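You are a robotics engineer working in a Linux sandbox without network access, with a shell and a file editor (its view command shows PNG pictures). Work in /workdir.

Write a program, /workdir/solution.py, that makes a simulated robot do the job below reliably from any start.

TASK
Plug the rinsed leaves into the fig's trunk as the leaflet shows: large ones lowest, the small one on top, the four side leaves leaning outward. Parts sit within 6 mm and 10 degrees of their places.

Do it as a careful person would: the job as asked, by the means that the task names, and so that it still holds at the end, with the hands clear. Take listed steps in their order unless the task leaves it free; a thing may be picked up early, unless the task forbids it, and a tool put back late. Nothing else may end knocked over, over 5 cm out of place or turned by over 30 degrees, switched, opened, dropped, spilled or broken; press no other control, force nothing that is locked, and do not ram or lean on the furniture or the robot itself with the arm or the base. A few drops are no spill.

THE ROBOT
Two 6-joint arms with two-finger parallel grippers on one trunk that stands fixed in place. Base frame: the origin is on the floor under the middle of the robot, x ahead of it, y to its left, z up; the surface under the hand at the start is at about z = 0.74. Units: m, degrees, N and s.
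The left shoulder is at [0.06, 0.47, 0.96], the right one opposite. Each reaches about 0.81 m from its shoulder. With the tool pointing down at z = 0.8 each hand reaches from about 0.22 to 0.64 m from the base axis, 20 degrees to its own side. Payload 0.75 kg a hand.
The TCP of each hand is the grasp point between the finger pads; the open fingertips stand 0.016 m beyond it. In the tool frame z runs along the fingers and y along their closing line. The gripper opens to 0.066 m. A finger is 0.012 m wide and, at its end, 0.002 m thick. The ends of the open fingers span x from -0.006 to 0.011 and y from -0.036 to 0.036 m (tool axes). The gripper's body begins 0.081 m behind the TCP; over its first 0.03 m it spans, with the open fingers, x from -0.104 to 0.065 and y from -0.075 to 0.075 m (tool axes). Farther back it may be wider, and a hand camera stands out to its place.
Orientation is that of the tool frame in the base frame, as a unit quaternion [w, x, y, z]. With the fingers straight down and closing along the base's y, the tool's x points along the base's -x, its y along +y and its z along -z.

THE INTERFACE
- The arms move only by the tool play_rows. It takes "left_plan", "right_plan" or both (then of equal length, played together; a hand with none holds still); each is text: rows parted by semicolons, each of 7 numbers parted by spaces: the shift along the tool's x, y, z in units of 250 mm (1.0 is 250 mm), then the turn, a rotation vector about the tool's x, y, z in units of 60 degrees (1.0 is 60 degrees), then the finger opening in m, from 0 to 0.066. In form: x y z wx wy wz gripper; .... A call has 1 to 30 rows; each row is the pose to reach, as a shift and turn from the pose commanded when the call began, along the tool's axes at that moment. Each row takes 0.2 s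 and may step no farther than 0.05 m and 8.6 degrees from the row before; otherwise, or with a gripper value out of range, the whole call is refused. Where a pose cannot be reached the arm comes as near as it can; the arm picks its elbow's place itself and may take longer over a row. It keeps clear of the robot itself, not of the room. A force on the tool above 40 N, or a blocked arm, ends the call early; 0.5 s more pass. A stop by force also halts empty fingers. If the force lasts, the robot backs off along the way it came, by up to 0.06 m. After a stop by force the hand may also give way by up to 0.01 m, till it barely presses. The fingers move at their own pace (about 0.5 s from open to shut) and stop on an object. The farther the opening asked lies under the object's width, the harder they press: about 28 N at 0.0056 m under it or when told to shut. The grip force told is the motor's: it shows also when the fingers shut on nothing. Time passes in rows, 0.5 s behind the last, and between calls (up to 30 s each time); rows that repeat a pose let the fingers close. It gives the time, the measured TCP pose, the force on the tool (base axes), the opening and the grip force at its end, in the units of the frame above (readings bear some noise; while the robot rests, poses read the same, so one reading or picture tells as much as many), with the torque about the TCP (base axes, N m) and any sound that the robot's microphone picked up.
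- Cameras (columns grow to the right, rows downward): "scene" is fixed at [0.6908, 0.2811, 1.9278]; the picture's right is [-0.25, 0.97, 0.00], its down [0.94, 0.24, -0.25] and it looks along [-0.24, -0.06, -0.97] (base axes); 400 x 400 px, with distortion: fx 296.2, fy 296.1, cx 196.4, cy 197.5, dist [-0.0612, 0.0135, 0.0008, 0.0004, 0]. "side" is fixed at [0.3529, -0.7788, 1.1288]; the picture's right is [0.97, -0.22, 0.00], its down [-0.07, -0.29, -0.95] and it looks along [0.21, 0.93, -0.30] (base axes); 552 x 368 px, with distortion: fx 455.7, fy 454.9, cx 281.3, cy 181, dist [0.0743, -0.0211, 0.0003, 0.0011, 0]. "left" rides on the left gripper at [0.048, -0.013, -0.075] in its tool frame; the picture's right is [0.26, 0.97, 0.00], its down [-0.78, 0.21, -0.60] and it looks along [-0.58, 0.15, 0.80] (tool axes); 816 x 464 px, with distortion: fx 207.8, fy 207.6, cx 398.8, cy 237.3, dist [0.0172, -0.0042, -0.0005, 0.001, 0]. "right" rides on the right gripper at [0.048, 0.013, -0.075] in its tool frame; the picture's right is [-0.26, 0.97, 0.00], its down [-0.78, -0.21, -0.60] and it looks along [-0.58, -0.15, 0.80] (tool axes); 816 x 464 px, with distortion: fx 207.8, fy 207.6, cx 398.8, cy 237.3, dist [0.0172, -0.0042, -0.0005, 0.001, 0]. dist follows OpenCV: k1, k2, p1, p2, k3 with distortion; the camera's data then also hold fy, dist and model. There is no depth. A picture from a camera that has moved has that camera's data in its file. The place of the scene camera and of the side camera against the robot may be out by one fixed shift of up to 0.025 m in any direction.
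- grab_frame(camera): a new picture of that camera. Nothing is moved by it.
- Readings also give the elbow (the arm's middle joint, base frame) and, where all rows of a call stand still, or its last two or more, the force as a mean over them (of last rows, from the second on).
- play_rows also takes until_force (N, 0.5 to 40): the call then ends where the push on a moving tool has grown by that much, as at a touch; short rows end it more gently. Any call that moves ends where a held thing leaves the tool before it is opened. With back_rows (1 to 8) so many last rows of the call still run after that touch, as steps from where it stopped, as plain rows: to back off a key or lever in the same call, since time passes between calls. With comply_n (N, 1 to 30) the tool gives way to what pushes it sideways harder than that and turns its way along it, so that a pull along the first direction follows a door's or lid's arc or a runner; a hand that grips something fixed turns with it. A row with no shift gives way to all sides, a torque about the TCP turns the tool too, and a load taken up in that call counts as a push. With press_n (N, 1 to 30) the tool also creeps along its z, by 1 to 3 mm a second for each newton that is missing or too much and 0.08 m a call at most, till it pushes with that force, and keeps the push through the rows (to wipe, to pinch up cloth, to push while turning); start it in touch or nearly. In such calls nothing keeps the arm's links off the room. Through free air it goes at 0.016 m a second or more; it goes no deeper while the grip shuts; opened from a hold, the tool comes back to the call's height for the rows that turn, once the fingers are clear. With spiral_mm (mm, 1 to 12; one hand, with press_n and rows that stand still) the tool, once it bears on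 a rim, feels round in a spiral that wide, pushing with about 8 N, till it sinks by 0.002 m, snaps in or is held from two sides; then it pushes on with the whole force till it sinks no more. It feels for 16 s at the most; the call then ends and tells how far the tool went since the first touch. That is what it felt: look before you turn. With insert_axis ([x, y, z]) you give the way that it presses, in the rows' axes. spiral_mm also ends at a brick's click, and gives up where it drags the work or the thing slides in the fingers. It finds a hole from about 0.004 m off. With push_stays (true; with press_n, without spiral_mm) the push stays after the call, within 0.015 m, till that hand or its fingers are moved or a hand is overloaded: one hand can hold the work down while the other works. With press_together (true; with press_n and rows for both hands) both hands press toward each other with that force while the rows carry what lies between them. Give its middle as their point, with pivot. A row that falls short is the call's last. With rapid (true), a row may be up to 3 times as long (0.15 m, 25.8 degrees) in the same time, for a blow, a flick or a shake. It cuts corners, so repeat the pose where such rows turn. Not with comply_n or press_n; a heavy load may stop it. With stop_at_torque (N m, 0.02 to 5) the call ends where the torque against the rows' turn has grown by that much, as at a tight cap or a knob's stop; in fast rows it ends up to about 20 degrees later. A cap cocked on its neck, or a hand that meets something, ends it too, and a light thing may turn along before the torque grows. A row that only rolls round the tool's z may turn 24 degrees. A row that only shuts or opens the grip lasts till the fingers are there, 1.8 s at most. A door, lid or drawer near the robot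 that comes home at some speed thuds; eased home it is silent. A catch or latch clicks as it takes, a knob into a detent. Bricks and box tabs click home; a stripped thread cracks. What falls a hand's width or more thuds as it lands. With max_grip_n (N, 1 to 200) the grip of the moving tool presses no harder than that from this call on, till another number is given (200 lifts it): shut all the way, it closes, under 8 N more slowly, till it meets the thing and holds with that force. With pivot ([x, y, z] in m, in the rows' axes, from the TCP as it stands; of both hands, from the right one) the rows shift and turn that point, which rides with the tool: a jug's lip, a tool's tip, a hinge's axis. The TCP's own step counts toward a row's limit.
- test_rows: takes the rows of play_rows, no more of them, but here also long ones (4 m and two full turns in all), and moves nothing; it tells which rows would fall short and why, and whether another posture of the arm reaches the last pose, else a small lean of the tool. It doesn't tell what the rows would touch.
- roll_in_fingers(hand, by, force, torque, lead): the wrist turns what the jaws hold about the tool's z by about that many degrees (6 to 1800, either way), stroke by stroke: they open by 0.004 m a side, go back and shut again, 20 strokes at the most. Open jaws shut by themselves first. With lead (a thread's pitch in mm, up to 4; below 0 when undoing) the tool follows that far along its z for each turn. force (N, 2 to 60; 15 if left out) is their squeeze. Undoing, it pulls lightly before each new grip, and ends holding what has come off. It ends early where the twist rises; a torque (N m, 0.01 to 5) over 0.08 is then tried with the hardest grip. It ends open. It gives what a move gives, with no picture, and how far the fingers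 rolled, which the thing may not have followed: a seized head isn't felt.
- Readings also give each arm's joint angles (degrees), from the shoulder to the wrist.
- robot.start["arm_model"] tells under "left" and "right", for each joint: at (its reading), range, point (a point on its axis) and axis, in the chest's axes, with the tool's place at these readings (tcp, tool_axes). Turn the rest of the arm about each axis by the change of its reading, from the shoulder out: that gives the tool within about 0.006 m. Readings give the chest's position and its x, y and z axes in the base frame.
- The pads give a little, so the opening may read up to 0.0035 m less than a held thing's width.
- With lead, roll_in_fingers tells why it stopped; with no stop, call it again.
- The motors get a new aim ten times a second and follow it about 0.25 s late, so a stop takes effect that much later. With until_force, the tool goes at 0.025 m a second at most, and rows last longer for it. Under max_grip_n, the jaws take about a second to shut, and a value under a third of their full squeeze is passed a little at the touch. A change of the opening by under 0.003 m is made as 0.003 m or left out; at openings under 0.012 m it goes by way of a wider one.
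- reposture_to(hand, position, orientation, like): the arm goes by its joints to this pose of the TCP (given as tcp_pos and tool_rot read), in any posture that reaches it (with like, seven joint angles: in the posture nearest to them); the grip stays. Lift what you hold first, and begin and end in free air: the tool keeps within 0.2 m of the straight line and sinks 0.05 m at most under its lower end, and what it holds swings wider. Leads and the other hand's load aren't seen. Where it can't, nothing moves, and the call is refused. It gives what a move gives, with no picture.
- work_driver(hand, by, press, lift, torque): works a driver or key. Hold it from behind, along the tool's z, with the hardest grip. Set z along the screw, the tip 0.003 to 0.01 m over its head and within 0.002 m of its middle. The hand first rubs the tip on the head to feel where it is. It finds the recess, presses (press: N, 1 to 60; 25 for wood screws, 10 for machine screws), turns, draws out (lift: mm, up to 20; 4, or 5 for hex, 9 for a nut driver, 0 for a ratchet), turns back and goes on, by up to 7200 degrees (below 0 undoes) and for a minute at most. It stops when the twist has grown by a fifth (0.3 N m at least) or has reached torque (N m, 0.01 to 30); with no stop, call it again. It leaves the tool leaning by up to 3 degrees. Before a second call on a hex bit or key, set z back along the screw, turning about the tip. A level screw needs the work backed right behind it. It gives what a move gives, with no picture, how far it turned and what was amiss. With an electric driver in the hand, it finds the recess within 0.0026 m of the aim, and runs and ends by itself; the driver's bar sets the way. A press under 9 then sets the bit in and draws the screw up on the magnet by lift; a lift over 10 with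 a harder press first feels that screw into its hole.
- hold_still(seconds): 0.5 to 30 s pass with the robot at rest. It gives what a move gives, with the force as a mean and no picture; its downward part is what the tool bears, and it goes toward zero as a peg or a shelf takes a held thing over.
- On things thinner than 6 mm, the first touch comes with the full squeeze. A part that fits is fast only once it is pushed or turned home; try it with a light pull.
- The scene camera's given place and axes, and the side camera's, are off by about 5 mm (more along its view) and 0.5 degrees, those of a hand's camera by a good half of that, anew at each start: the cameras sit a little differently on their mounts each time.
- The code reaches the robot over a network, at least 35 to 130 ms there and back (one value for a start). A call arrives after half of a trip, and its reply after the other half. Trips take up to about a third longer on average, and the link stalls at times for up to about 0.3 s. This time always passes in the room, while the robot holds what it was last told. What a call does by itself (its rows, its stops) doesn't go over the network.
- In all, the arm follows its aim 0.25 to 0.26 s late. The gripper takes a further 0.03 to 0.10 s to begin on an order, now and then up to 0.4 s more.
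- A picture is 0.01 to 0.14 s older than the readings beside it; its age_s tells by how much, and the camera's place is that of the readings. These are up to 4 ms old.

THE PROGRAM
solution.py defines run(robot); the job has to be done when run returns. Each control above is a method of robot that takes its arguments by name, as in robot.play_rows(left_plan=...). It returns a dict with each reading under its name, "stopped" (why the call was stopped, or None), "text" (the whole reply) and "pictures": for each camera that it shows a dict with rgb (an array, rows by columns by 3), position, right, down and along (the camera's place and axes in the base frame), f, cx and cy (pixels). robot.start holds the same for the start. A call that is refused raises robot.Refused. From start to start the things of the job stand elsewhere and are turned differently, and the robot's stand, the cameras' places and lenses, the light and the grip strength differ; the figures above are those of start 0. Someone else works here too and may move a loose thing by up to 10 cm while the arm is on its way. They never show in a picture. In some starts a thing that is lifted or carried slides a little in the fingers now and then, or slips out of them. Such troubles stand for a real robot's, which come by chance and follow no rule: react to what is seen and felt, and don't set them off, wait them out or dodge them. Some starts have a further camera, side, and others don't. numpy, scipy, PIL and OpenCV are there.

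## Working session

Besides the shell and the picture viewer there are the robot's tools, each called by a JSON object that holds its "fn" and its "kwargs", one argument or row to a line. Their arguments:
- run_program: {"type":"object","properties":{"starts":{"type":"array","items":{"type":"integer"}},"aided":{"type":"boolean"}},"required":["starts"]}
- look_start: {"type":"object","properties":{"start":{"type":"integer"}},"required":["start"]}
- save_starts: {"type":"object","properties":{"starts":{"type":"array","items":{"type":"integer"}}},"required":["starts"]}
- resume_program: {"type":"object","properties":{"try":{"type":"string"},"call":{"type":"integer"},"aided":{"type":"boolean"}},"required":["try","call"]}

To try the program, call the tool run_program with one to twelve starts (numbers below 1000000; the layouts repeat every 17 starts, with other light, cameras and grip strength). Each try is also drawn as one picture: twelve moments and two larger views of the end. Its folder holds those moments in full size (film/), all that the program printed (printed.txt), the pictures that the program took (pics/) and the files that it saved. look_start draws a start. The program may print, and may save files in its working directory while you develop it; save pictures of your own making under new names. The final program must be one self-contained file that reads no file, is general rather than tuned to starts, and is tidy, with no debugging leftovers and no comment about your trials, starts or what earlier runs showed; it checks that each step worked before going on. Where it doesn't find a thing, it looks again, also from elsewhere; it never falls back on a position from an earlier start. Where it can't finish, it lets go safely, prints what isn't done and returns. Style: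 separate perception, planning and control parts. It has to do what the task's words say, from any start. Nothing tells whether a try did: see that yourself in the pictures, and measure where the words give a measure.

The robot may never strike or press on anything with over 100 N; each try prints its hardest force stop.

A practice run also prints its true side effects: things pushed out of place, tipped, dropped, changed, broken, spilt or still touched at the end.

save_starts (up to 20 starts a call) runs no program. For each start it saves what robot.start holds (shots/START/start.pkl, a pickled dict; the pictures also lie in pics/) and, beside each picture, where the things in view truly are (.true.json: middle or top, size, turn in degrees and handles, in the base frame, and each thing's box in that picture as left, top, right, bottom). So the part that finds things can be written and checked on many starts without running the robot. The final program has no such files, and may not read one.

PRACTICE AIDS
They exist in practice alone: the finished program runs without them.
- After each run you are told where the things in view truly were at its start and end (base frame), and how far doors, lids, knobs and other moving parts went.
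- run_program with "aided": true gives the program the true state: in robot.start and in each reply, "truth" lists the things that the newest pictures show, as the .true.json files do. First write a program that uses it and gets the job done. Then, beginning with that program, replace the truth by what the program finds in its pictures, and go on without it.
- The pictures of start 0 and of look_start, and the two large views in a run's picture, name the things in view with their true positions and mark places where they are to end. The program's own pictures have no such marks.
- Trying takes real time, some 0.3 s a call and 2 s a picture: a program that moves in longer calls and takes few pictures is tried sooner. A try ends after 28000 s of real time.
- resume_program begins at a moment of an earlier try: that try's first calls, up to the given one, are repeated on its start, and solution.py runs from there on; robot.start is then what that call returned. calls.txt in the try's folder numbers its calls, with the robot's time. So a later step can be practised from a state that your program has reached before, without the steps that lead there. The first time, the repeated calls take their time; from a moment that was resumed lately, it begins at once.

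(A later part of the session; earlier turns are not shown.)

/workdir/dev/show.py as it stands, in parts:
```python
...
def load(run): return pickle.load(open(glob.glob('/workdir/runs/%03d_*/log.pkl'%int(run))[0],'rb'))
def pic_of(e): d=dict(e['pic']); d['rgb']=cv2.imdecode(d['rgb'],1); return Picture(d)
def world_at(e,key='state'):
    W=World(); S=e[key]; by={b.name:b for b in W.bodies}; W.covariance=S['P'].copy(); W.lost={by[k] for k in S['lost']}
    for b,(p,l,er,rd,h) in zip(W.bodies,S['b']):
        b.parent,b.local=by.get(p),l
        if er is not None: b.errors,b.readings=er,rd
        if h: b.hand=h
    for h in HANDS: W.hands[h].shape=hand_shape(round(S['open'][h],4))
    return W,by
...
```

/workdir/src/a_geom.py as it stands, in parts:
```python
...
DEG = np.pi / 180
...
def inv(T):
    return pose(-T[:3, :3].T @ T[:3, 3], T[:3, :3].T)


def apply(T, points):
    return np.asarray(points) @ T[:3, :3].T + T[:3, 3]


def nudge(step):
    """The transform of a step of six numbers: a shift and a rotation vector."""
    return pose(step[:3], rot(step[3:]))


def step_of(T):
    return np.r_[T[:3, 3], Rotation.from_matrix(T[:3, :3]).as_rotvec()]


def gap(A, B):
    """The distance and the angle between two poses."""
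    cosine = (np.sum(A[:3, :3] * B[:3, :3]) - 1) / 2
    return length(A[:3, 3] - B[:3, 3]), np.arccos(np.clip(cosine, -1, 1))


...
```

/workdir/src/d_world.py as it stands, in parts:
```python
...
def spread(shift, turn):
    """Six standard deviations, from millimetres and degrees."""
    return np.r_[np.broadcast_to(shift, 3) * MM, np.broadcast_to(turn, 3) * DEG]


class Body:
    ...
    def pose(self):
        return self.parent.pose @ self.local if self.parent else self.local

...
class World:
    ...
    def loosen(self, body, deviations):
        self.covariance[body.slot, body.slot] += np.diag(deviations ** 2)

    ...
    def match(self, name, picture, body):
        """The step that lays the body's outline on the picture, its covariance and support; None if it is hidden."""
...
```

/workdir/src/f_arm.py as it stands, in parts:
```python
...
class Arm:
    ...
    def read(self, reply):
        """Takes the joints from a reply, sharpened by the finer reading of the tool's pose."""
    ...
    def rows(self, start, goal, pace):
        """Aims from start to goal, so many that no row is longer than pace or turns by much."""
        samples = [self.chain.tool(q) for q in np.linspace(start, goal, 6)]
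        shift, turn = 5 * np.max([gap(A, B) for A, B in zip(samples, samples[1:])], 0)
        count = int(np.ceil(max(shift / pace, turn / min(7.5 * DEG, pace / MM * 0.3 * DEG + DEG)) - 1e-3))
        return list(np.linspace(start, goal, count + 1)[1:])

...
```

{"fn": "run_program", "kwargs": {
  "starts": [2,3,5],
  "aided": true
}}

```text
start 2: the program ran to its end; ended at 757 s after 526 calls; force stops 0; side effects: none; picture: runs/021_start2/film.png
truly, at the start (base frame, m): potted fig trunk middle [0.595, -0.037, 0.829], turned -77.0 degrees; medium fig leaf middle [0.443, 0.304, 0.8], turned 9.0 degrees; small fig leaf middle [0.437, 0.197, 0.801], turned 9.0 degrees; large fig leaf middle [0.498, 0.1, 0.795], turned 9.0 degrees; large fig leaf middle [0.482, -0.195, 0.795], turned 19.0 degrees; medium fig leaf middle [0.496, -0.301, 0.8], turned 19.0 degrees; drying block middle [0.423, 0.195, 0.751], turned -81.0 degrees; drying block middle [0.444, -0.264, 0.751], turned -71.0 degrees
truly, at the end (base frame, m): potted fig trunk middle [0.454, -0.019, 0.829], turned -55.0 degrees; medium fig leaf middle [0.508, 0.02, 0.923], turned 35.0 degrees; small fig leaf middle [0.465, -0.011, 0.957], turned 39.0 degrees; large fig leaf middle [0.406, 0.053, 0.891], turned 125.0 degrees; large fig leaf middle [0.504, -0.089, 0.891], turned -55.0 degrees; medium fig leaf middle [0.401, -0.057, 0.923], turned -145.0 degrees; drying block middle [0.423, 0.196, 0.751], turned -81.0 degrees; drying block middle [0.445, -0.264, 0.751], turned -72.0 degrees
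] F [-6.  5. -1.]
   #202 l sees pot: True n280 s0.87 m0 [-0.2 -0.7  0.2 -0.4  0.2  0. ] sd[0.3 0.5 0.2 0.2 0.1 0.2]
   #202 l sees small leaf : True n100 s0.77 m0 [-0.1 -0.   0.1 -0.3  0.3 -0.1] sd[0.2 0.5 0.3 1.8 0.6 1.6]
   #202 l sees right hand: False n23 s0.17 m0 [ 0.1  0.1 -0.1  0.1 -0.   0. ] sd[0.8 0.6 0.5 0.2 0.3 0.2]
   #203 r sees pot: True n309 s0.93 m2 [-0.8 -0.2  0.3  0.1  0.   0. ] sd[0.2 0.3 0.3 0.1 0.1 0.2]
   #203 r sees small leaf : True n37 s0.83 m1 [ 0.2 -0.3  0.1 -0.6  0.1  0. ] sd[0.4 0.4 0.4 1.  0.6 1.4]
   #203 r sees left hand: True n98 s0.69 m1 [ 0.2  0.3 -0.2  0.  -0.1 -0.1] sd[0.4 0.2 0.2 0.2 0.2 0.2]
    in seat [ 0.5  0.6 11.4 -0.5  0.1 -0.2] tip [ 0.5  0.5 -6.6] pot tilt 0.1
    glide l [-0.4  1.   0.8  0.3] F [ 0. -1.  3.]
   #204 l sees pot: True n297 s0.86 m0 [-0.  -0.2 -0.  -0.1  0.1  0. ] sd[0.3 0.6 0.2 0.3 0.1 0.2]
   #204 l sees small leaf : True n74 s0.73 m0 [ 0.2  0.   0.3 -0.2 -0.4  0.3] sd[0.3 1.  0.4 1.9 0.8 1.9]
   #204 l sees right hand: False n26 s0.35 m1 [ 0.8  0.2 -0.3  0.1 -0.2  0.1] sd[0.4 0.5 0.4 0.2 0.2 0.2]
   #205 r sees pot: True n305 s0.93 m1 [-0.1  0.   0.3  0.1 -0.1 -0.1] sd[0.2 0.3 0.3 0.1 0.1 0.2]
   #205 r sees small leaf : True n20 s0.71 m0 [-0.  -0.2 -0.1  0.3 -0.1 -0. ] sd[0.5 0.7 0.5 1.3 0.8 1.9]
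   #205 r sees left hand: True n103 s0.68 m0 [ 0.1  0.1 -0.1 -0.  -0.1 -0. ] sd[0.4 0.2 0.2 0.1 0.2 0.2]
    in seat [ 0.5  0.5 -1.  -0.3 -0.5 -0.1] tip [  0.7   0.4 -19. ] pot tilt 0.2
    glide l [-0.   0.1 -0.8  0.1] F [ 0. -0. -1.]
 [c519 t743 r667 cpu72] let_go left
    grip l 0.016 -> 0.0158
    glide l [ 0.2  2.3 -0.9  0.7] F [ 7. -8. -2.]
    glide l [ 1.3  0.2 -1.4  0.2] F [ 6. -6. -1.]
   #206 l sees pot: True n243 s0.78 m0 [-0.4  0.5  0.5  0.1  0.  -0.1] sd[0.4 0.7 0.4 0.3 0.2 0.3]
   #206 l sees small leaf : True n72 s0.76 m0 [ 0.3  0.  -0.4  0.4  0.2  1.1] sd[0.4 0.7 1.  2.6 0.7 2.3]
   #206 l sees right hand: False n61 s0.38 m8 [ 4.3  1.1 -0.8  0.3 -0.8  0.5] sd[0.4 0.7 0.7 0.2 0.3 0.2]
   #207 r sees pot: True n301 s0.91 m4 [ 0.2 -0.3  1.2 -0.2 -0.1  0. ] sd[0.2 0.3 0.4 0.1 0.1 0.2]
   #207 r sees small leaf : True n60 s0.80 m0 [ 0.1 -0.2  0.3 -0.7  0.1  0.1] sd[0.5 0.4 0.6 1.  0.6 1.9]
   #207 r sees left hand: True n139 s0.73 m1 [-0.4 -0.2 -0.2 -0.   0.1  0. ] sd[0.4 0.2 0.3 0.1 0.2 0.2]
    in seat [ 0.3 -0.1 -0.2 -0.1  0.2  1.1] tip [  0.2  -0.2 -18.2] pot tilt 0.1
 [c524 t749 r673 cpu72] rest left
 [c525 t753 r674 cpu72] rest right
END calls 526 pics 207 t 756.9 real 675 cpu 72

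start 3: the program ran to its end; ended at 433 s after 320 calls; force stops 0; side effects: fig large b is still touched; picture: runs/021_start3/film.png
truly, at the start (base frame, m): potted fig trunk middle [0.611, -0.035, 0.829], turned -116.0 degrees; medium fig leaf middle [0.594, 0.341, 0.8], turned -31.0 degrees; small fig leaf middle [0.52, 0.262, 0.801], turned -31.0 degrees; large fig leaf middle [0.503, 0.15, 0.795], turned -31.0 degrees; large fig leaf middle [0.571, -0.225, 0.795], turned 24.0 degrees; medium fig leaf middle [0.596, -0.329, 0.8], turned 24.0 degrees; drying block middle [0.508, 0.27, 0.751], turned -121.0 degrees; drying block middle [0.54, -0.297, 0.751], turned -66.0 degrees
truly, at the end (base frame, m): potted fig trunk middle [0.493, 0.036, 0.829], turned -149.0 degrees; medium fig leaf middle [0.594, 0.341, 0.8], turned -31.0 degrees; small fig leaf middle [0.52, 0.263, 0.801], turned -31.0 degrees; large fig leaf middle [0.567, 0.08, 0.891], turned 31.0 degrees; large fig leaf middle [0.426, -0.018, 0.903], turned -148.0 degrees; medium fig leaf middle [0.595, -0.329, 0.8], turned 24.0 degrees; drying block middle [0.508, 0.27, 0.751], turned -121.0 degrees; drying block middle [0.54, -0.296, 0.751], turned -66.0 degrees; leaflet middle [0.883, 0.058, 0.873], turned -82.0 degrees
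0.2 0.2]
   #112 l sees pot: False n352 s0.23 m1 [-0.2 -0.6 -0.  -0.4 -0.1 -0.1] sd[1.  0.6 0.3 0.3 0.4 0.3]
   #112 l sees large leaf : False n108 s0.34 m2 [-0.1 -0.2  0.5 -0.6  2.8  0.1] sd[0.3 1.2 0.5 0.8 0.4 1.2]
   #112 l sees large leaf : True n92 s0.53 m3 [0.2 0.7 4.1 8.7 7.4 8.2] sd[0.4 4.  0.4 1.7 0.3 2.1]
   #112 l sees right hand: False n102 s0.44 m2 [-0.4 -0.2  0.8  0.1  0.3  0.2] sd[0.3 1.1 0.5 0.4 0.3 0.5]
    in seat [-1.2  1.  25.1  2.4 -0.8 10.9] tip [-1.   1.8  7.1] pot tilt 0.4
    settle [ 3.6 -1.1  3.9 11.2] x8 [0.9 0.  0.2 6.7]
   #113 r sees pot: False n247 s0.47 m1 [-0.8  0.5  0.3  0.2 -0.2  0. ] sd[0.5 0.5 0.2 0.2 0.2 0.3]
   #113 r sees large leaf : False n80 s0.36 m3 [ 0.2 -1.8  0.3 -3.1 -0.5 -0. ] sd[0.9 0.2 0.5 0.5 0.5 1. ]
   #113 r sees large leaf : True n90 s0.70 m2 [-1.4 -1.2 -0.4 -9.5 -3.4 -8.1] sd[1.9 0.7 1.2 1.  2.3 1.6]
   #113 r sees left hand: True n184 s0.73 m10 [ 3.9  2.2 -0.5 -0.1  0.4 -0.9] sd[0.2 0.2 0.2 0.2 0.2 0.2]
   #114 l sees pot: False n351 s0.11 m1 [ 0.4  0.1 -0.1 -0.1 -0.1 -0. ] sd[0.8 0.6 0.3 0.3 0.3 0.3]
   #114 l sees large leaf : False n96 s0.45 m1 [ 1.8  0.6 -1.   0.4 -1.2 -0. ] sd[0.2 0.4 0.4 0.7 0.4 1.3]
   #114 l sees large leaf : True n91 s0.52 m1 [ 1.8  0.5 -1.   6.5  1.3  7.2] sd[0.7 3.7 0.4 1.5 0.4 1.9]
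   #114 l sees right hand: False n92 s0.27 m4 [ 0.7 -0.1 -0.6  0.1 -0.3  0.2] sd[0.2 0.3 0.3 0.2 0.2 0.2]
Traceback (most recent call last):
  File "solution.py", line 1371, in run
    try: (globals().get('trial') or Worker.work)(w)
         ~~~~~~~~~~~~~~~~~~~~~~~~~~~~~~~~~~~~~~~^^^
  File "solution.py", line 1301, in work
    self.plant(leaf)
    ~~~~~~~~~~^^^^^^
  File "solution.py", line 1325, in g
    c=pre(s,*a,**k) if pre else None; r=f(s,*a,**k)
                                        ~^^^^^^^^^^
  File "solution.py", line 1295, in plant
    self.plug(leaf, seat)
    ~~~~~~~~~^^^^^^^^^^^^
  File "solution.py", line 1325, in g
    c=pre(s,*a,**k) if pre else None; r=f(s,*a,**k)
                                        ~^^^^^^^^^^
  File "solution.py", line 1253, in plug
    self.watch(cameras, pot, leaf)
    ~~~~~~~~~~^^^^^^^^^^^^^^^^^^^^
  File "solution.py", line 1325, in g
    c=pre(s,*a,**k) if pre else None; r=f(s,*a,**k)
                                        ~^^^^^^^^^^
  File "solution.py", line 1108, in watch
    raise Trouble(f"the {body.name} is not where it was expected")
<run_path>.Trouble: the pot is not where it was expected
END calls 320 pics 114 t 432.3 real 400 cpu 44

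start 5: the program ran to its end; ended at 334 s after 248 calls; force stops 0; side effects: fig large b is still touched; picture: runs/021_start5/film.png
truly, at the start (base frame, m): potted fig trunk middle [0.622, -0.096, 0.829], turned -90.0 degrees; medium fig leaf middle [0.449, 0.302, 0.8], turned 16.0 degrees; small fig leaf middle [0.456, 0.195, 0.801], turned 16.0 degrees; large fig leaf middle [0.527, 0.106, 0.795], turned 16.0 degrees; large fig leaf middle [0.495, -0.252, 0.795], turned -1.0 degrees; medium fig leaf middle [0.472, -0.357, 0.8], turned -1.0 degrees; drying block middle [0.436, -0.304, 0.751], turned -91.0 degrees; drying block middle [0.442, 0.191, 0.751], turned -74.0 degrees
truly, at the end (base frame, m): potted fig trunk middle [0.451, -0.088, 0.829], turned -117.0 degrees; medium fig leaf middle [0.449, 0.303, 0.8], turned 16.0 degrees; small fig leaf middle [0.456, 0.195, 0.801], turned 16.0 degrees; large fig leaf middle [0.491, -0.011, 0.891], turned 63.0 degrees; large fig leaf middle [0.412, -0.161, 0.919], turned -117.0 degrees; medium fig leaf middle [0.472, -0.355, 0.8], turned -1.0 degrees; drying block middle [0.436, -0.302, 0.751], turned -91.0 degrees; drying block middle [0.442, 0.191, 0.751], turned -74.0 degrees; leaflet middle [0.819, -0.055, 0.873], turned -83.0 degrees
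.2] sd[0.4 0.3 0.4 0.5 0.4 0.7]
   #112 l sees right hand: False n62 s0.18 m1 [-0.1 -0.1 -0.2 -0.   0.   0. ] sd[0.3 0.4 0.3 0.2 0.2 0.2]
    in seat [-0.6 -0.1 15.   0.3 -0.  -0.4] tip [-0.6 -0.  -3. ] pot tilt 1.4
    glide r [ 0.7  0.6 -1.4  0.3] F [1. 4. 0.]
   #113 r sees pot: True n306 s0.88 m0 [-0.1  0.  -0.  -0.1 -0.   0. ] sd[0.3 0.3 0.1 0.1 0.1 0.1]
   #113 r sees large leaf : True n83 s0.80 m0 [ 0.  -0.   0.1 -0.  -0.  -0.1] sd[0.2 0.3 0.3 0.5 0.4 0.6]
   #113 r sees left hand: None
   #114 l sees pot: True n368 s0.68 m2 [-0.   0.1  0.3  0.1  0.   0.1] sd[0.3 0.3 0.2 0.2 0.1 0.2]
   #114 l sees large leaf : True n158 s0.59 m0 [ 0.1 -0.   0.   0.   0.   0.1] sd[0.3 0.2 0.3 0.4 0.3 0.5]
   #114 l sees right hand: False n59 s0.07 m0 [-0.1 -0.  -0.1 -0.   0.   0. ] sd[0.3 0.4 0.3 0.2 0.2 0.2]
    in seat [-1.2 -0.  21.3 -0.2 -0.6 -0.3] tip [-1.  -0.1  3.3] pot tilt 1.4
    glide r [1.4 0.4 6.1 1.1] F [-4. -6.  9.]
   #115 r sees pot: True n299 s0.87 m0 [ 0.2 -0.4 -0.  -0.  -0.   0. ] sd[0.3 0.3 0.1 0.1 0.1 0.1]
   #115 r sees large leaf : True n70 s0.85 m0 [ 0.1 -0.   0.2 -0.3 -0.3 -0.4] sd[0.3 0.4 0.4 1.  0.9 0.9]
   #115 r sees left hand: None
   #116 l sees pot: True n361 s0.74 m2 [-0.   0.4  0.4  0.1  0.   0.1] sd[0.3 0.4 0.2 0.2 0.2 0.2]
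   #116 l sees large leaf : True n147 s0.56 m0 [ 0.  -0.1 -0.1 -0.2 -0.3  0.3] sd[0.4 0.2 0.4 0.5 0.4 0.7]
   #116 l sees right hand: False n61 s0.18 m1 [-0.1 -0.1 -0.2 -0.   0.   0. ] sd[0.3 0.4 0.3 0.2 0.2 0.2]
    in seat [-1.6  0.8 16.3  0.3  0.1 -0.4] tip [-1.6  0.9 -1.7] pot tilt 1.5
    glide r [-0.5 -0.6 -0.9  0.2] F [2. 3. 1.]
Traceback (most recent call last):
  File "solution.py", line 1371, in run
    try: (globals().get('trial') or Worker.work)(w)
         ~~~~~~~~~~~~~~~~~~~~~~~~~~~~~~~~~~~~~~~^^^
  File "solution.py", line 1301, in work
    self.plant(leaf)
    ~~~~~~~~~~^^^^^^
  File "solution.py", line 1325, in g
    c=pre(s,*a,**k) if pre else None; r=f(s,*a,**k)
                                        ~^^^^^^^^^^
  File "solution.py", line 1295, in plant
    self.plug(leaf, seat)
    ~~~~~~~~~^^^^^^^^^^^^
  File "solution.py", line 1325, in g
    c=pre(s,*a,**k) if pre else None; r=f(s,*a,**k)
                                        ~^^^^^^^^^^
  File "solution.py", line 1266, in plug
    raise Trouble(f"the peg of the {leaf.name} does not find its socket")
<run_path>.Trouble: the peg of the large leaf of the short block does not find its socket
END calls 248 pics 116 t 334.4 real 337 cpu 41
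```

```bash
cd /workdir; cat > dev/lg.sh <<'E'
#!/bin/bash
# lg.sh RUN START FROM-PATTERN [lines]
f=runs/$(printf %03d $1)_start$2/printed.txt
awk -v p="$3" '$0~p{f=1} f' $f | sed 's/ sd\[.*//; s/  */ /g; s/\[ /[/g; s/ sees / /; s/-0\. /0 /g; s/\b0\. /0 /g; s/\. / /g; s/True/T/; s/False/F/' | cut -c1-120 | head -${4:-60}
E
chmod +x dev/lg.sh; dev/lg.sh 21 3 "plug large leaf of the short" 400 | grep -v "hand:" | head -90;
```

```text
[c209 t292 r277 cpu33] plug large leaf of the short block
 [c209 t292 r277 cpu33] travel right
 #87 r pot: T n297 s0.90 m3 [0.8 8.1 4.2 2 -0.4 -0.3]
 #87 r large leaf : T n83 s0.59 m1 [0 0 0.2 -0.2 0.1 -0.4]
 in seat [64.3 33.5 31.7 -0.5 -1.7 -0.2] tip [64.9 33.3 13.7] pot tilt 0.1
 glide r [-0.4 0.6 0.5 0.3] F [-4 -4 3.]
 #88 r pot: T n304 s0.93 m1 [0.5 -0.1 0.9 0.1 -0.1 -0.1]
 #88 r large leaf : T n71 s0.64 m1 [-0.1 0.1 0.1 0 0.1 -0.1]
 in seat [21.7 10.9 30.1 -0.1 -0.3 -0.1] tip [21.8 10.8 12.1] pot tilt 0.1
 glide r [-0.1 0.3 0 0.1] F [-3 -4 2.]
 [c214 t303 r286 cpu33] travel left
 #89 r pot: T n290 s0.89 m6 [0.1 -1.2 0.5 0 0.1 0 ]
 #89 r large leaf : T n86 s0.74 m1 [-0.1 0.1 0.1 0 0.1 -0.2]
 #90 l pot: T n355 s0.73 m19 [0.7 0.6 1.2 -0.4 -0.8 0.4]
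 #90 l large leaf : F n98 s0.10 m2 [-0.5 -0.2 0.2 0 0.1 0 ]
 #90 l large leaf : F n87 s0.45 m1 [-2.2 -0.4 0.8 2.1 2 6.6]
 in seat [-1 -0.2 25.4 -0.3 0.3 -0.2] tip [-1.1 -0.3 7.4] pot tilt 0.2
 settle [0.6 0.6 3.9 0.5] x2 [0.3 0.5 -1 0.7]
 #91 r pot: T n287 s0.89 m1 [0.2 0.3 -0.2 0.1 0.1 0 ]
 #91 r large leaf : T n81 s0.94 m1 [-3.2 -0.9 0.8 0.9 -1.4 -2.2]
 #92 l pot: T n354 s0.73 m8 [0.2 -0.2 0.4 -0.2 -0.2 0 ]
 #92 l large leaf : F n98 s0.48 m2 [1.7 0.7 -0.4 0.5 -1.6 0.2]
 #92 l large leaf : F n76 s0.47 m3 [1.5 1.1 0.4 1.3 4.5 15.5]
 in seat [-3.5 -1.1 21.5 1.2 -2 -2.4] tip [-2.9 -0.7 3.6] pot tilt 0.2
 settle [1.9 3.7 0.5 3.3] x8 [-0.6 2.2 -0.4 3.1]
 #93 r pot: T n294 s0.90 m1 [-0.3 0.5 0.2 0.1 0.2 0 ]
 #93 r large leaf : T n81 s0.95 m0 [0.1 0 0.1 -0.7 2.1 -0.3]
 #94 l pot: F n351 s0.49 m1 [0 -0.2 0 -0.1 0 0 ]
 #94 l large leaf : F n94 s0.44 m3 [2 0.7 -0.4 0.8 -2 0.3]
 #94 l large leaf : F n86 s0.45 m3 [1.5 1.3 2.5 2.3 2.3 15.6]
 in seat [-0.5 -1.2 20.7 1.4 1.1 -2.5] tip [-0.9 -0.8 2.8] pot tilt 0.2
 settle [-1.3 1.6 -0.8 3.1] x8 [-0.6 0.5 -3 3 ]
 #95 r pot: T n286 s0.89 m1 [-0.2 0.2 -0.3 0.1 0.1 0 ]
 #95 r large leaf : T n76 s0.91 m0 [0.2 0.1 -1.9 -0.6 2.6 -0.2]
 #96 l pot: F n346 s0.45 m1 [0 -0.2 0 -0.1 0 0 ]
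 #96 l large leaf : F n106 s0.35 m1 [2 0.8 -0.7 0.8 -2.3 0.3]
 #96 l large leaf : F n94 s0.37 m5 [1.1 1.3 5 -0.5 -1 17.7]
 in seat [0.3 -0.3 16.8 -0.3 2.4 -3.1] tip [-0.5 -0.3 -1.2] pot tilt 0.2
 settle [-1.4 -0.3 -5.1 4 ] x8 [-0.4 0.7 0.1 3.2]
 glide r [-0.2 1 6.1 0.8] F [-3 -3 2.]
 #97 r pot: T n277 s0.86 m0 [0 0.2 0.4 0.2 0 0 ]
 #97 r large leaf : T n77 s0.87 m0 [0.2 0.1 0.1 0.1 -0.3 -0.3]
 #98 l pot: F n347 s0.47 m4 [0.7 -0.4 0 -0.5 -0.1 -0.2]
 #98 l large leaf : F n110 s0.38 m1 [1.2 0.5 0.3 1.6 -4.5 0.9]
 #98 l large leaf : F n88 s0.31 m4 [1.2 -0.1 4.4 -6.4 0.8 14.8]
 in seat [-0.8 -1 16 -0.3 0.2 -0.4] tip [-0.9 -1 -2 ] pot tilt 0.3
 glide r [-0.7 -0.3 -1.1 0.5] F [5 3 0.]
 #99 r pot: T n286 s0.90 m0 [0 -0.3 -0.5 -0.2 0 0 ]
 #99 r large leaf : T n91 s0.88 m0 [-1.8 -0.6 1.9 0.4 -1.9 0.2]
 #100 l pot: F n353 s0.48 m3 [0.6 -0.4 0 -0.5 -0.1 -0.2]
 #100 l large leaf : F n70 s0.41 m4 [3 1.1 -0.5 1.3 -3.8 0.5]
 #100 l large leaf : F n69 s0.49 m4 [2.9 1.5 4.5 -0.4 0.6 14.1]
 in seat [-1.1 -0.7 24.2 0.7 -2.6 -0.1] tip [-0.3 -0.5 6.2] pot tilt 0.2
 settle [0.9 1.8 3.2 2.7] x8 [1.4 1.5 1.4 2.6]
 #101 r pot: T n286 s0.91 m0 [0.1 0.2 0.1 0 0 0 ]
 #101 r large leaf : T n89 s0.90 m0 [0.8 0.3 0 1 -2.2 0.1]
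 #102 l pot: F n353 s0.42 m3 [0.4 -0.3 0 -0.4 -0.1 -0.1]
 #102 l large leaf : F n70 s0.43 m2 [2.1 0.7 -0.5 0.6 -1.8 0.2]
 #102 l large leaf : T n69 s0.53 m4 [2.1 1.3 4.9 0.3 3.6 14.4]
 in seat [1.2 1.3 27.4 1.3 -1.2 14.3] tip [1.5 1.7 9.4] pot tilt 0.2
 settle [1.6 -2.7 6.1 14.4] x8 [2.9 -1.1 1 11.3]
 #103 r pot: T n277 s0.86 m0 [0.3 0.2 0 0.1 0 0 ]
 #103 r large leaf : F n91 s0.43 m3 [0.2 -1.2 0.3 3.2 0.3 -5 ]
 #103 r large leaf : T n87 s0.56 m2 [-2.1 -0.7 -4 3.8 -3.7 -7.1]
 #104 l pot: F n346 s0.42 m3 [0.4 -0.1 0 -0.4 -0.1 -0.2]
 #104 l large leaf : F n98 s0.29 m1 [1.6 0.4 -0.5 0.1 -0.8 0.1]
 #104 l large leaf : F n76 s0.39 m3 [1.2 0.4 3.1 1.4 -0.3 13.9]
 in seat [-2.7 -0.9 18.5 2 -4.5 4 ] tip [-1.3 -0.2 0.6] pot tilt 0.2
 settle [2.9 3.1 -2 6.4] x8 [0.9 1.9 0.8 4.9]
 #105 r pot: T n267 s0.87 m0 [-0.3 0.1 0.4 0.1 0 0.1]
 #105 r large leaf : T n90 s0.90 m1 [1.8 0.1 -1.4 -3.3 -4.1 -6.5]
 #106 l pot: F n350 s0.38 m3 [0.4 0 0 -0.4 -0.1 -0.2]
 #106 l large leaf : F n95 s0.33 m1 [-0.3 -0.1 0.1 -0.6 1.8 -0.2]
 #106 l large leaf : F n86 s0.45 m5 [-0.3 1.6 5.9 -1.4 6.9 14.4]
 in seat [1 -0.9 20 -1.8 -7 -2.9] tip [3.2 -1.5 2.1] pot tilt 0.2
 settle [0 1 -0.5 7.8] x8 [0.4 3.2 1.4 5.3]
 glide r [0.1 1.1 6.4 0.8] F [-5 -5 7.]
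 #107 r pot: T n284 s0.83 m0 [-0.5 0.2 0 0.1 0.1 0 ]
 #107 r large leaf : T n75 s0.90 m0 [-0.4 -0.1 -0.3 -0.8 2.1 -1 ]
 #108 l pot: F n346 s0.36 m3 [0.8 -0.4 -0.1 -0.7 -0.2 -0.2]
 #108 l large leaf : F n110 s0.34 m5 [0.7 0.4 0.2 1.7 -5 0.7]
 #108 l large leaf : F n108 s0.41 m2 [-0.9 0.6 3.8 6.7 -2.2 4.6]
 in seat [-1.3 -0.8 16.2 -1.4 2.5 -1 ] tip [-2.1 -1.2 -1.8] pot tilt 0.3
 glide r [-0.6 0.5 -2.2 0.3] F [4 4 -0.]
 #109 r pot: T n299 s0.79 m0 [0.3 0.1 0 0 0 0 ]
 #109 r large leaf : T n83 s0.89 m0 [-0.4 -0.1 -0.2 -0.2 1.1 -0.2]
 #110 l pot: F n354 s0.38 m3 [0.8 -0.3 -0.1 -0.7 -0.1 -0.1]
 #110 l large leaf : F n109 s0.36 m5 [0.4 0.6 -0.4 1.1 -3.9 -0.1]
 #110 l large leaf : T n85 s0.60 m5 [-0.6 1.9 7 10.3 -0.7 5 ]
 in seat [-0.8 0.7 27.3 9.3 2.3 3.7] tip [-1.6 3.6 9.6] pot tilt 0.3
```

```bash
cd /workdir; sed -i "s#def load(run): .*#def load(run):\n    r,_,s=str(run).partition(':'); return pickle.load(open(glob.glob('/workdir/runs/%03d_start%s/log.pkl'%(int(r),s or '*'))[0],'rb'))#" dev/show.py; python3 dev/show.py 21:3 89,90,97,98 2.3 150
```

```text
(no output)
```

View /workdir/tmp/a.png

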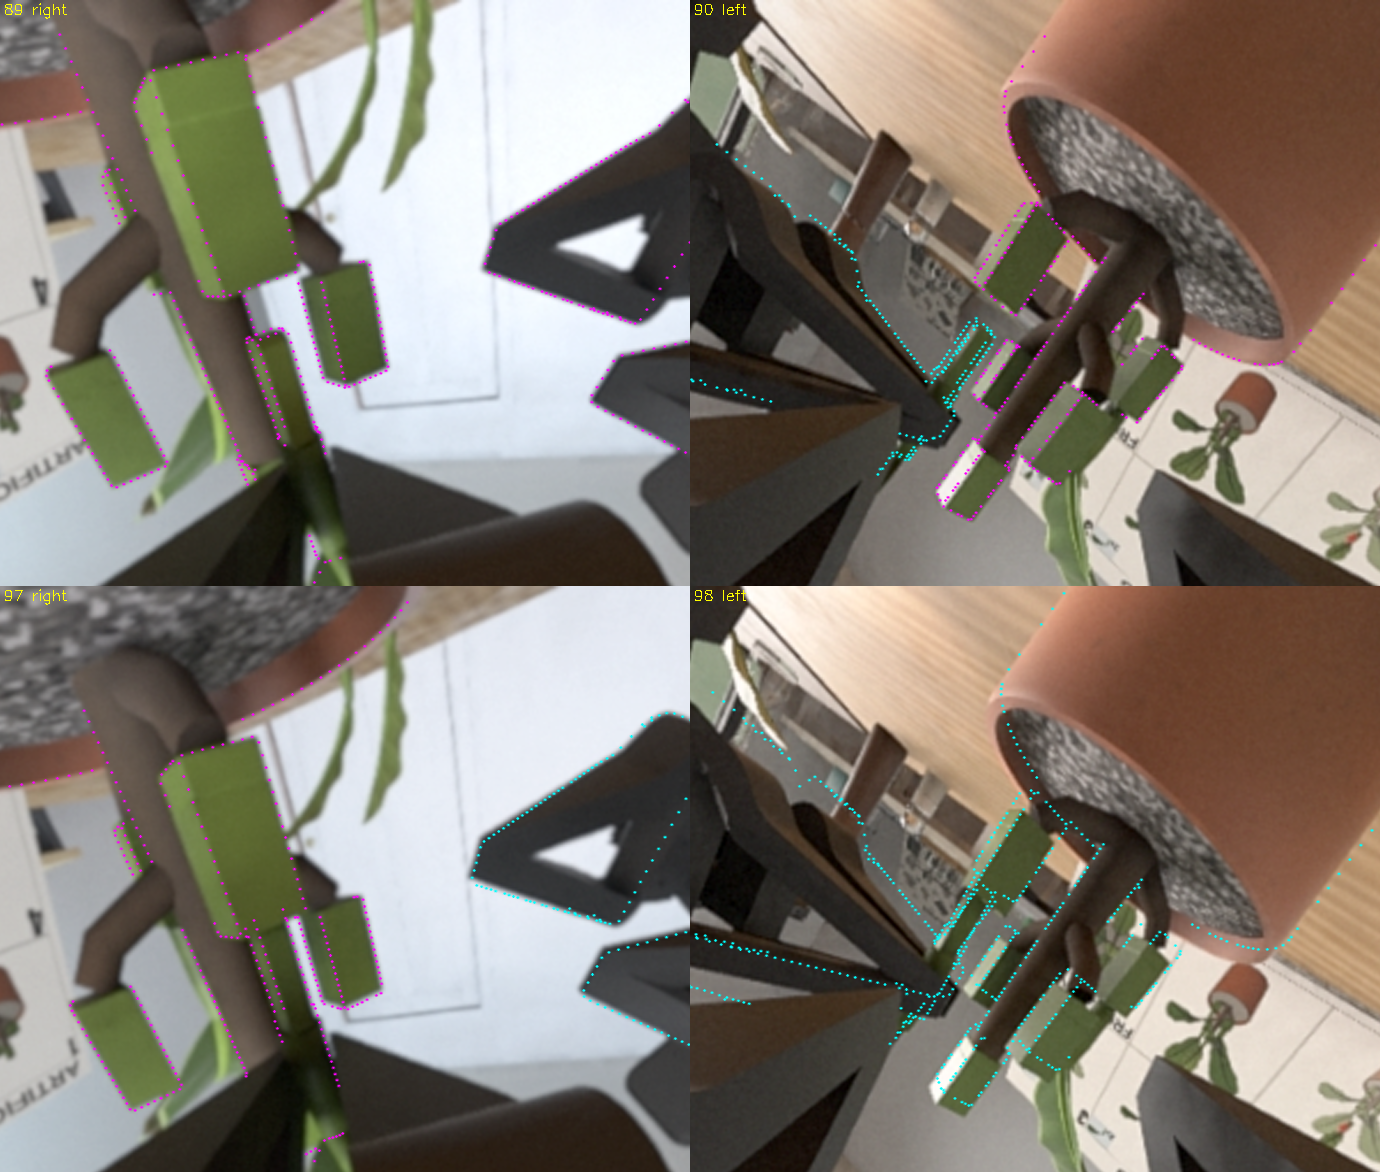

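```bash
cd /workdir; dev/lg.sh 21 5 "plug large leaf of the short" 400 | grep -v "hand:" | head -64; python3 dev/show.py 21:5 111,112,115,116 2.3 150
```

```text
[c186 t272 r259 cpu30] plug large leaf of the short block
 [c186 t272 r259 cpu30] travel right
 #81 r pot: T n366 s0.94 m1 [0.3 -1.7 0.3 0.4 0.6 0.2]
 #81 r large leaf : T n121 s0.69 m0 [-0.1 0 0.1 -0.2 0.1 -0.3]
 in seat [46 -51.8 30.3 0.5 -0.3 -0.2] tip [46.1 -51.6 12.3] pot tilt 0.1
 glide r [0 -0.4 0.7 0.3] F [-2 -4 3.]
 #82 r pot: T n327 s0.96 m0 [-0.3 -0.6 -0.2 -0.1 -0.1 0 ]
 #82 r large leaf : T n105 s0.79 m0 [0 0 0 -0.1 0 -0.2]
 in seat [18.1 -16.7 30.5 0.1 0 0 ] tip [18.1 -16.7 12.5] pot tilt 0.1
 glide r [-0.1 0.7 -0.2 0.1] F [-3 -4 3.]
 [c191 t281 r266 cpu31] travel left
 #83 r pot: T n286 s0.94 m1 [0.1 -0.4 -0.3 0.1 0 0 ]
 #83 r large leaf : T n84 s0.78 m0 [0 0 0 -0.1 0 -0.1]
 #84 l pot: T n319 s0.84 m1 [8.1 1.1 5.1 0.3 -1.3 -0.3]
 #84 l large leaf : T n155 s0.59 m0 [0 0 0 0.1 0.1 0 ]
 in seat [-1.1 -0.4 26 0 0.1 0 ] tip [-1.2 -0.4 8 ] pot tilt 0.1
 settle [0.1 1.1 4.5 0.1] x1 [-0.1 0.6 1.2 0.2]
 #85 r pot: T n316 s0.91 m1 [-0.2 0.4 0.1 0.1 0 0 ]
 #85 r large leaf : T n80 s0.78 m0 [0 0 0 -0.1 0 0 ]
 #86 l pot: T n360 s0.87 m4 [0.2 -0.1 0.4 0.1 0 -0.1]
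 #86 l large leaf : T n148 s0.59 m0 [0 0 0 0 0 -0.]
 in seat [-0.3 -0.2 22.6 0.1 -0.1 -0.1] tip [-0.3 -0.1 4.6] pot tilt 0.1
 glide r [1.2 0.3 5.2 1 ] F [-5 -4 7.]
 #87 r pot: T n300 s0.87 m0 [0.1 -0.1 -0.3 0 0.1 0 ]
 #87 r large leaf : T n77 s0.71 m0 [0.1 0.1 0 -0.5 -0.1 0.1]
 #88 l pot: T n357 s0.85 m4 [0.3 0.1 0.5 0.2 0 0 ]
 #88 l large leaf : T n143 s0.53 m1 [0.2 -0.3 0 -0.4 -0.3 0 ]
 in seat [-0.8 0.6 15.5 -0.3 0.3 0 ] tip [-0.9 0.5 -2.5] pot tilt 0.3
 glide r [-1.2 0.2 -5.2 0.6] F [2 4 -0.]
 #89 r pot: T n307 s0.90 m2 [0 -0.3 0.1 0 0 -0.3]
 #89 r large leaf : T n79 s0.75 m0 [0.1 0 0 0.1 -0.1 0 ]
 #90 l pot: T n361 s0.90 m6 [0 -0.2 0.3 0.2 0.1 0 ]
 #90 l large leaf : T n141 s0.59 m0 [0.1 -0.1 -0.1 -0.1 0 0 ]
 in seat [0.3 -2.1 17.1 -0.7 -1.3 0.7] tip [0.7 -2.3 -0.9] pot tilt 0.4
 settle [-1.6 0.7 -4.2 1.6] x1 [-0.2 0.5 1.3 0.5]
 #91 r pot: T n315 s0.91 m1 [0.1 -0.2 0 0 -0.1 -0.1]
 #91 r large leaf : T n88 s0.76 m0 [0 0 0 -0.1 0 -0.1]
 #92 l pot: T n360 s0.82 m4 [0.1 -0.1 0.2 0.2 0.1 0 ]
 #92 l large leaf : T n151 s0.61 m0 [0 0 -0.1 0 0 0 ]
 in seat [-0.7 -0.4 22.7 0.3 0 0.2] tip [-0.7 -0.2 4.7] pot tilt 0.4
 glide r [0.2 0.7 4.9 0.6] F [-4 -5 5.]
 #93 r pot: T n307 s0.86 m0 [-0.2 0.1 -0.1 0 0 -0.2]
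 #93 r large leaf : T n69 s0.77 m0 [0 0 0.1 -0.6 -0.4 -0.2]
 #94 l pot: T n359 s0.86 m5 [0.6 -0.3 0.3 0.2 0.1 0 ]
 #94 l large leaf : T n136 s0.62 m0 [0.1 -0.1 -0.1 0.4 0.3 0.1]
 in seat [-0.9 -0.1 15.1 0.3 0.1 0.2] tip [-0.9 0 -2.9] pot tilt 0.6
 glide r [-0.4 -0.3 -1.8 0.3] F [2 4 0.]
 #95 r pot: T n312 s0.88 m0 [0.1 -0.1 0.1 -0.1 -0.1 0 ]
 #95 r large leaf : T n79 s0.80 m0 [0 0 0 0 -0.1 0 ]
 #96 l pot: T n363 s0.78 m4 [0.1 -0.1 0.2 0.1 0.1 0.1]
 #96 l large leaf : T n150 s0.60 m0 [0 0 0 0 -0.1 0.1]
 in seat [0 -0.9 20.9 0 -0.5 0.1] tip [0.2 -0.9 2.9] pot tilt 0.6
 settle [-0.7 0.3 -0.5 0.5] x2 [-0.3 0.2 1.2 0.4]
 #97 r pot: T n312 s0.90 m0 [0 -0.1 -0.2 -0.1 0 0 ]
 #97 r large leaf : T n87 s0.76 m0 [0 0 0 0 0 -0.1]
 #98 l pot: T n361 s0.67 m4 [0.1 -0.1 0.2 0.1 0.1 0 ]
 #98 l large leaf : T n156 s0.60 m0 [0 -0.1 0 0 0 0.1]
 in seat [-0.2 -0.5 22.8 0.2 -0.2 0.2] tip [-0.1 -0.4 4.8] pot tilt 0.6
 glide r [0.2 0.4 5.2 0.7] F [-3 -4 6.]
 #99 r pot: T n306 s0.86 m0 [-0.3 0.1 0 0 0 0 ]
 #99 r large leaf : T n71 s0.83 m0 [0 0 0.1 -0.6 -0.5 -0.2]
 #100 l pot: T n361 s0.71 m5 [0.6 -0.1 0.4 0.2 0.1 0 ]
 #100 l large leaf : T n140 s0.60 m0 [0 0 0 0.3 0.2 0.1]
 in seat [-0.8 0.1 15.4 0.2 0.1 -0.3] tip [-0.8 0.1 -2.6] pot tilt 0.8
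```

View /workdir/tmp/a.png

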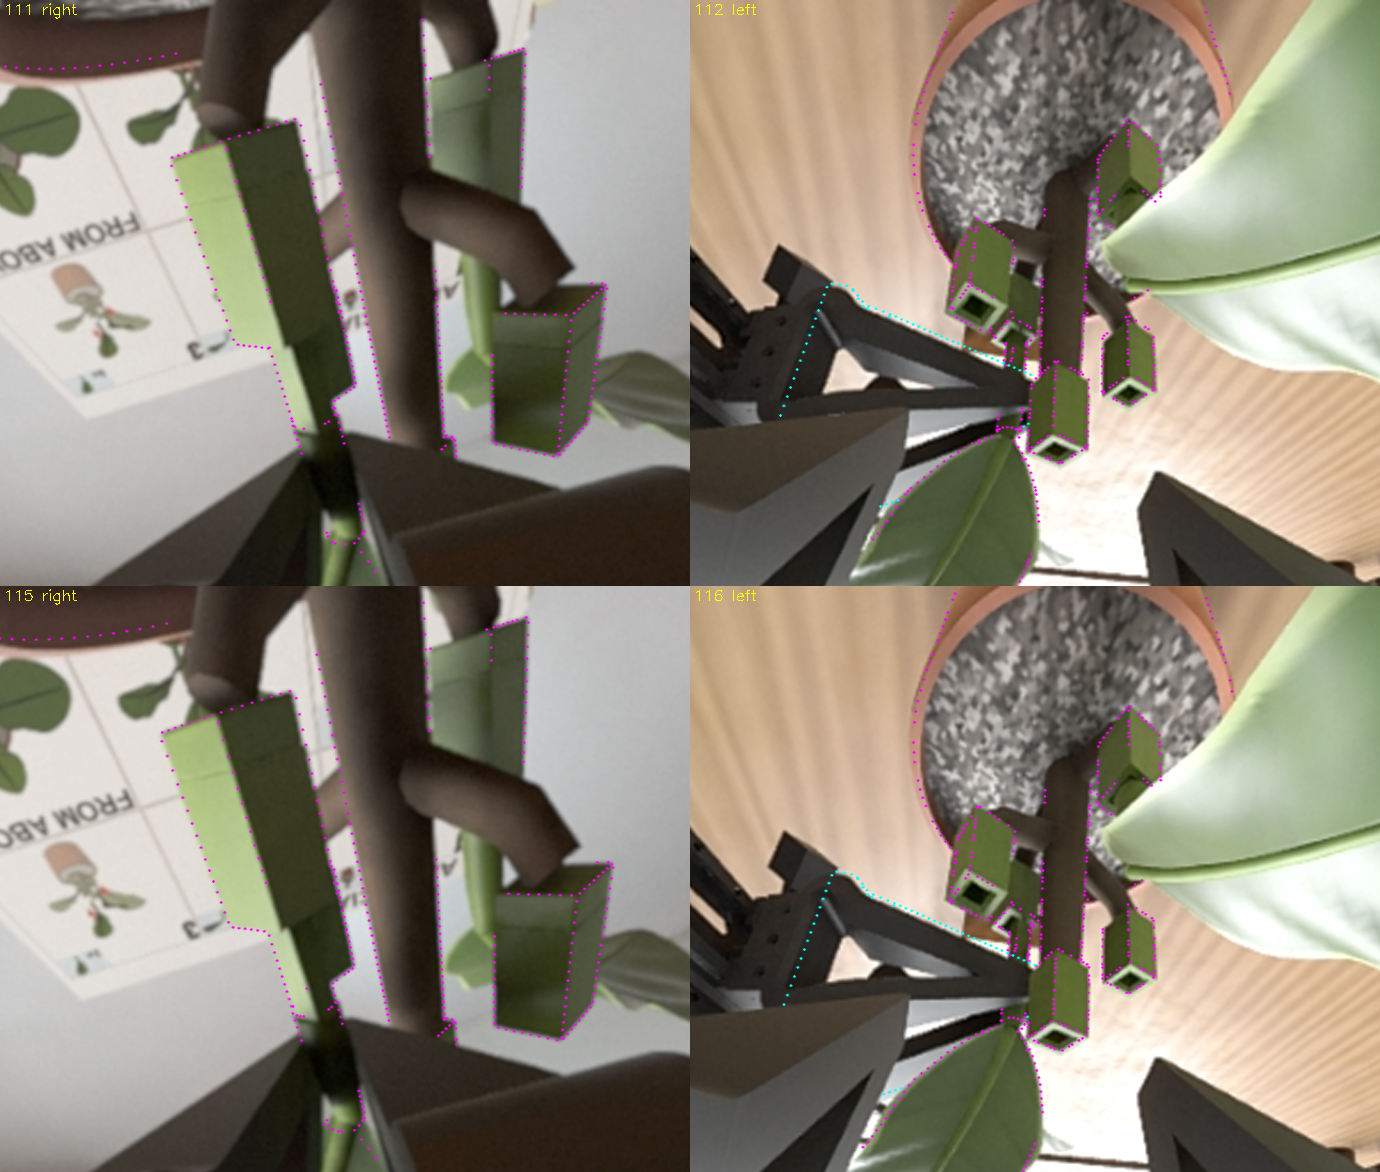

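```bash
cd /workdir; cat > tmp/t5.py <<'E'
exec(open('/workdir/dev/show.py').read())
U6=np.repeat([1e3,1/DEG],3); np.set_printoptions(precision=1)
for run in ['21:2','21:5','21:3']:
    L=load(run)['log']; last={}; rows=[]
    for e in L:
        if e['name']=='scene' or not any(f[0]=='pot' for f in e['fits']): continue
        W,by=world_at(e,'after'); p=pic_of(e); h=e['name']; W.loosen(W.hands[h],spread(2.5,1.2))
        m=W.match(h,p,W.pot)
        if not m or m[2]<.7: last.pop(h,None); continue
        T=inv(W.cameras[h].pose)@W.pot.pose@nudge(m[0])
        pot=p.pose@T   # pot as the readings put it
        if h in last and e['n']-last[h][0]<=3:
            d=step_of(inv(last[h][1])@pot); q=e['q'][h]-last[h][2]
            tip=apply(pot,[0,0,.14])-apply(last[h][1],[0,0,.14])
            mv=gap(p.pose,last[h][3])
            rows.append((mv[0]*1e3,mv[1]/DEG,*(tip*1e3),*(pot[:3,:3]@d[3:]/DEG),m[2]))
        last[h]=(e['n'],pot,e['q'][h],p.pose)
    R=np.array(rows)
    for lo,hi in((0,1.5),(1.5,8),(8,20),(20,60),(60,999)):
        k=(R[:,0]>=lo)&(R[:,0]<hi)
        if k.any(): print(run,lo,hi,k.sum(),'med',np.round(np.median(abs(R[k,2:8]),0),2).tolist(),'max',np.round(abs(R[k,2:8]).max(0),1).tolist(),'supp %.2f'%R[k,8].mean())
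E
python3 tmp/t5.py
```

```text
21:2 0 1.5 18 med [0.18, 0.09, 0.08, 0.03, 0.04, 0.05] max [1.1, 0.3, 0.3, 0.1, 0.1, 1.6] supp 0.88
21:2 1.5 8 13 med [0.09, 0.18, 0.19, 0.09, 0.06, 0.06] max [0.4, 0.5, 0.5, 0.9, 0.6, 0.2] supp 0.87
21:2 8 20 10 med [0.23, 0.44, 0.3, 0.19, 0.09, 0.08] max [1.2, 1.0, 0.5, 1.0, 0.6, 1.5] supp 0.88
21:2 20 60 12 med [0.56, 0.51, 0.55, 0.08, 0.12, 0.06] max [1.6, 2.7, 2.6, 0.6, 0.5, 0.1] supp 0.89
21:2 60 999 6 med [1.81, 1.57, 1.78, 0.23, 0.43, 0.16] max [141.0, 20.2, 4.4, 1.1, 0.7, 24.7] supp 0.85
21:5 0 1.5 25 med [0.1, 0.1, 0.09, 0.03, 0.02, 0.05] max [0.4, 0.4, 0.2, 0.1, 0.2, 0.5] supp 0.86
21:5 1.5 8 9 med [0.11, 0.1, 0.1, 0.04, 0.04, 0.09] max [0.3, 0.4, 0.3, 0.2, 0.6, 0.4] supp 0.89
21:5 8 20 11 med [0.13, 0.46, 0.15, 0.03, 0.09, 0.1] max [0.7, 0.5, 0.4, 0.1, 0.1, 0.6] supp 0.88
21:5 20 60 5 med [0.3, 0.65, 0.42, 0.11, 0.17, 0.19] max [1.3, 0.8, 0.6, 0.3, 0.5, 0.2] supp 0.94
21:5 60 999 2 med [85.91, 5.08, 0.51, 0.46, 0.25, 13.4] max [169.2, 8.6, 0.9, 0.7, 0.3, 26.7] supp 0.84
21:3 0 1.5 16 med [0.14, 0.09, 0.03, 0.02, 0.04, 0.02] max [0.4, 0.3, 0.2, 0.1, 0.3, 0.1] supp 0.83
21:3 1.5 8 8 med [0.08, 0.12, 0.11, 0.04, 0.04, 0.03] max [0.4, 0.4, 0.3, 0.2, 0.1, 0.1] supp 0.86
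21:3 8 20 8 med [0.32, 0.3, 0.22, 0.17, 0.2, 0.09] max [1.8, 0.6, 0.9, 0.7, 0.7, 4.0] supp 0.86
21:3 20 60 5 med [0.34, 0.47, 0.6, 0.08, 0.04, 0.05] max [0.7, 0.6, 1.0, 0.1, 0.3, 0.2] supp 0.87
21:3 60 999 2 med [56.42, 35.41, 2.22, 0.6, 0.39, 13.11] max [112.8, 70.1, 3.2, 0.8, 0.6, 26.0] supp 0.85
```

```bash
cd /workdir; grep -E "^\[c|in seat|grip . 0 |held az" runs/021_start2/printed.txt | awk '/^\[c/{print; next} /grip/{printf "%s;",$5; next} /in seat/{sub(/.*tip/,""); sub(/pot.*/,""); gsub(/ +/," "); printf "%s",$0}' | cut -c1-420; grep -c "sees" runs/021_start2/printed.txt; for b in pot "large leaf" "medium leaf" "small leaf" "long block" "short block" "hand"; do echo "$b: T $(grep "sees.*$b.*True" runs/021_start2/printed.txt | wc -l) F $(grep "sees.*$b.*False" runs/021_start2/printed.txt | wc -l)"; done
```

```text
[c0 t0 r1 cpu2] set_up 
[c10 t16 r12 cpu2] survey 
[c11 t16 r19 cpu6] plant large leaf of the long block
[c11 t16 r20 cpu7] shift_pot 
0.0119;[c34 t65 r57 cpu10] draw large leaf of the long block
0.0068;[c49 t87 r74 cpu11] hand_over large leaf of the long block left
0.0043;[c81 t128 r116 cpu15] hand_over large leaf of the long block right
0.0072;[c107 t171 r157 cpu18] plug large leaf of the long block
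 [60.1 35.6 11. ]  [20.5 13.2 14.4]  [-2.1 0.5 7.9]  [0.4 2.7 0.1]  [-0. -1. 3.2]  [0.9 0.3 3.8]  [ 0.5 0.1 -8. ]  [ -1.4 4.9 -23.9]  [ -3.3 5.2 -29.8] [c160 t241 r221 cpu24] plant large leaf of the short block
[c160 t241 r221 cpu24] draw large leaf of the short block
0.0068;[c173 t259 r236 cpu25] hand_over large leaf of the short block right
0.0043;[c193 t284 r263 cpu28] hand_over large leaf of the short block left
0.0068;[c217 t312 r290 cpu31] plug large leaf of the short block
 [ 51.2 -46.8 18. ]  [ 18.9 -16.1 11.2]  [-0.9 -1.1 7.7]  [ 0.2 -0.5 4.3]  [-0.1 -0.2 -7. ]  [ -0.1 0.7 -18.9]  [ -0.2 0.2 -19.2] [c243 t348 r328 cpu35] plant medium leaf of the long block
[c243 t348 r328 cpu35] draw medium leaf of the long block
0.0068;[c257 t368 r343 cpu37] hand_over medium leaf of the long block left
0.0043;[c276 t395 r368 cpu40] hand_over medium leaf of the long block right
0.0072;[c298 t430 r397 cpu42] plug medium leaf of the long block
 [55.4 43.3 19.5]  [17.6 17.3 14.1]  [0. 0.4 7.3]  [-0. 0.2 5.1]  [ 0.1 0. -6.2]  [ -0.3 0.4 -17.2]  [ -0.7 -0.3 -17.7] [c321 t464 r429 cpu46] plant medium leaf of the short block
[c321 t464 r429 cpu46] draw medium leaf of the short block
0.0068;[c336 t485 r444 cpu48] hand_over medium leaf of the short block right
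0.0043;[c361 t521 r478 cpu51] hand_over medium leaf of the short block left
0.0072;[c410 t582 r528 cpu55] plug medium leaf of the short block
 [67.9 16.6 17.3]  [25.3 5.3 10.5]  [-0.5 -2. 7.5]  [0.8 1. 1.2]  [ 0.3 -1.3 5.7]  [ 0.2 -0.1 3.2]  [ 0.4 0.3 -8.6]  [ -0.3 0.2 -20. ]  [ -1.3 -0.2 -18.4] [c455 t650 r588 cpu64] plant small leaf of the long block
[c455 t650 r588 cpu64] draw small leaf of the long block
0.0068;[c471 t674 r604 cpu66] plug small leaf of the long block
 [ 9.8 51.2 63.6]  [ 7.4 16.6 31.9]  [-0.4 -1.3 8.3]  [-0.7 2.3 1.4]  [0.8 1.2 0.2]  [0.9 0.7 2.3]  [ 0.5 0.5 -6.6]  [ 0.7 0.4 -19. ]  [ 0.2 -0.2 -18.2] 
446
pot: T 73 F 5
large leaf: T 77 F 6
medium leaf: T 74 F 5
small leaf: T 17 F 1
long block: T 17 F 0
short block: T 11 F 0
hand: T 117 F 35
```

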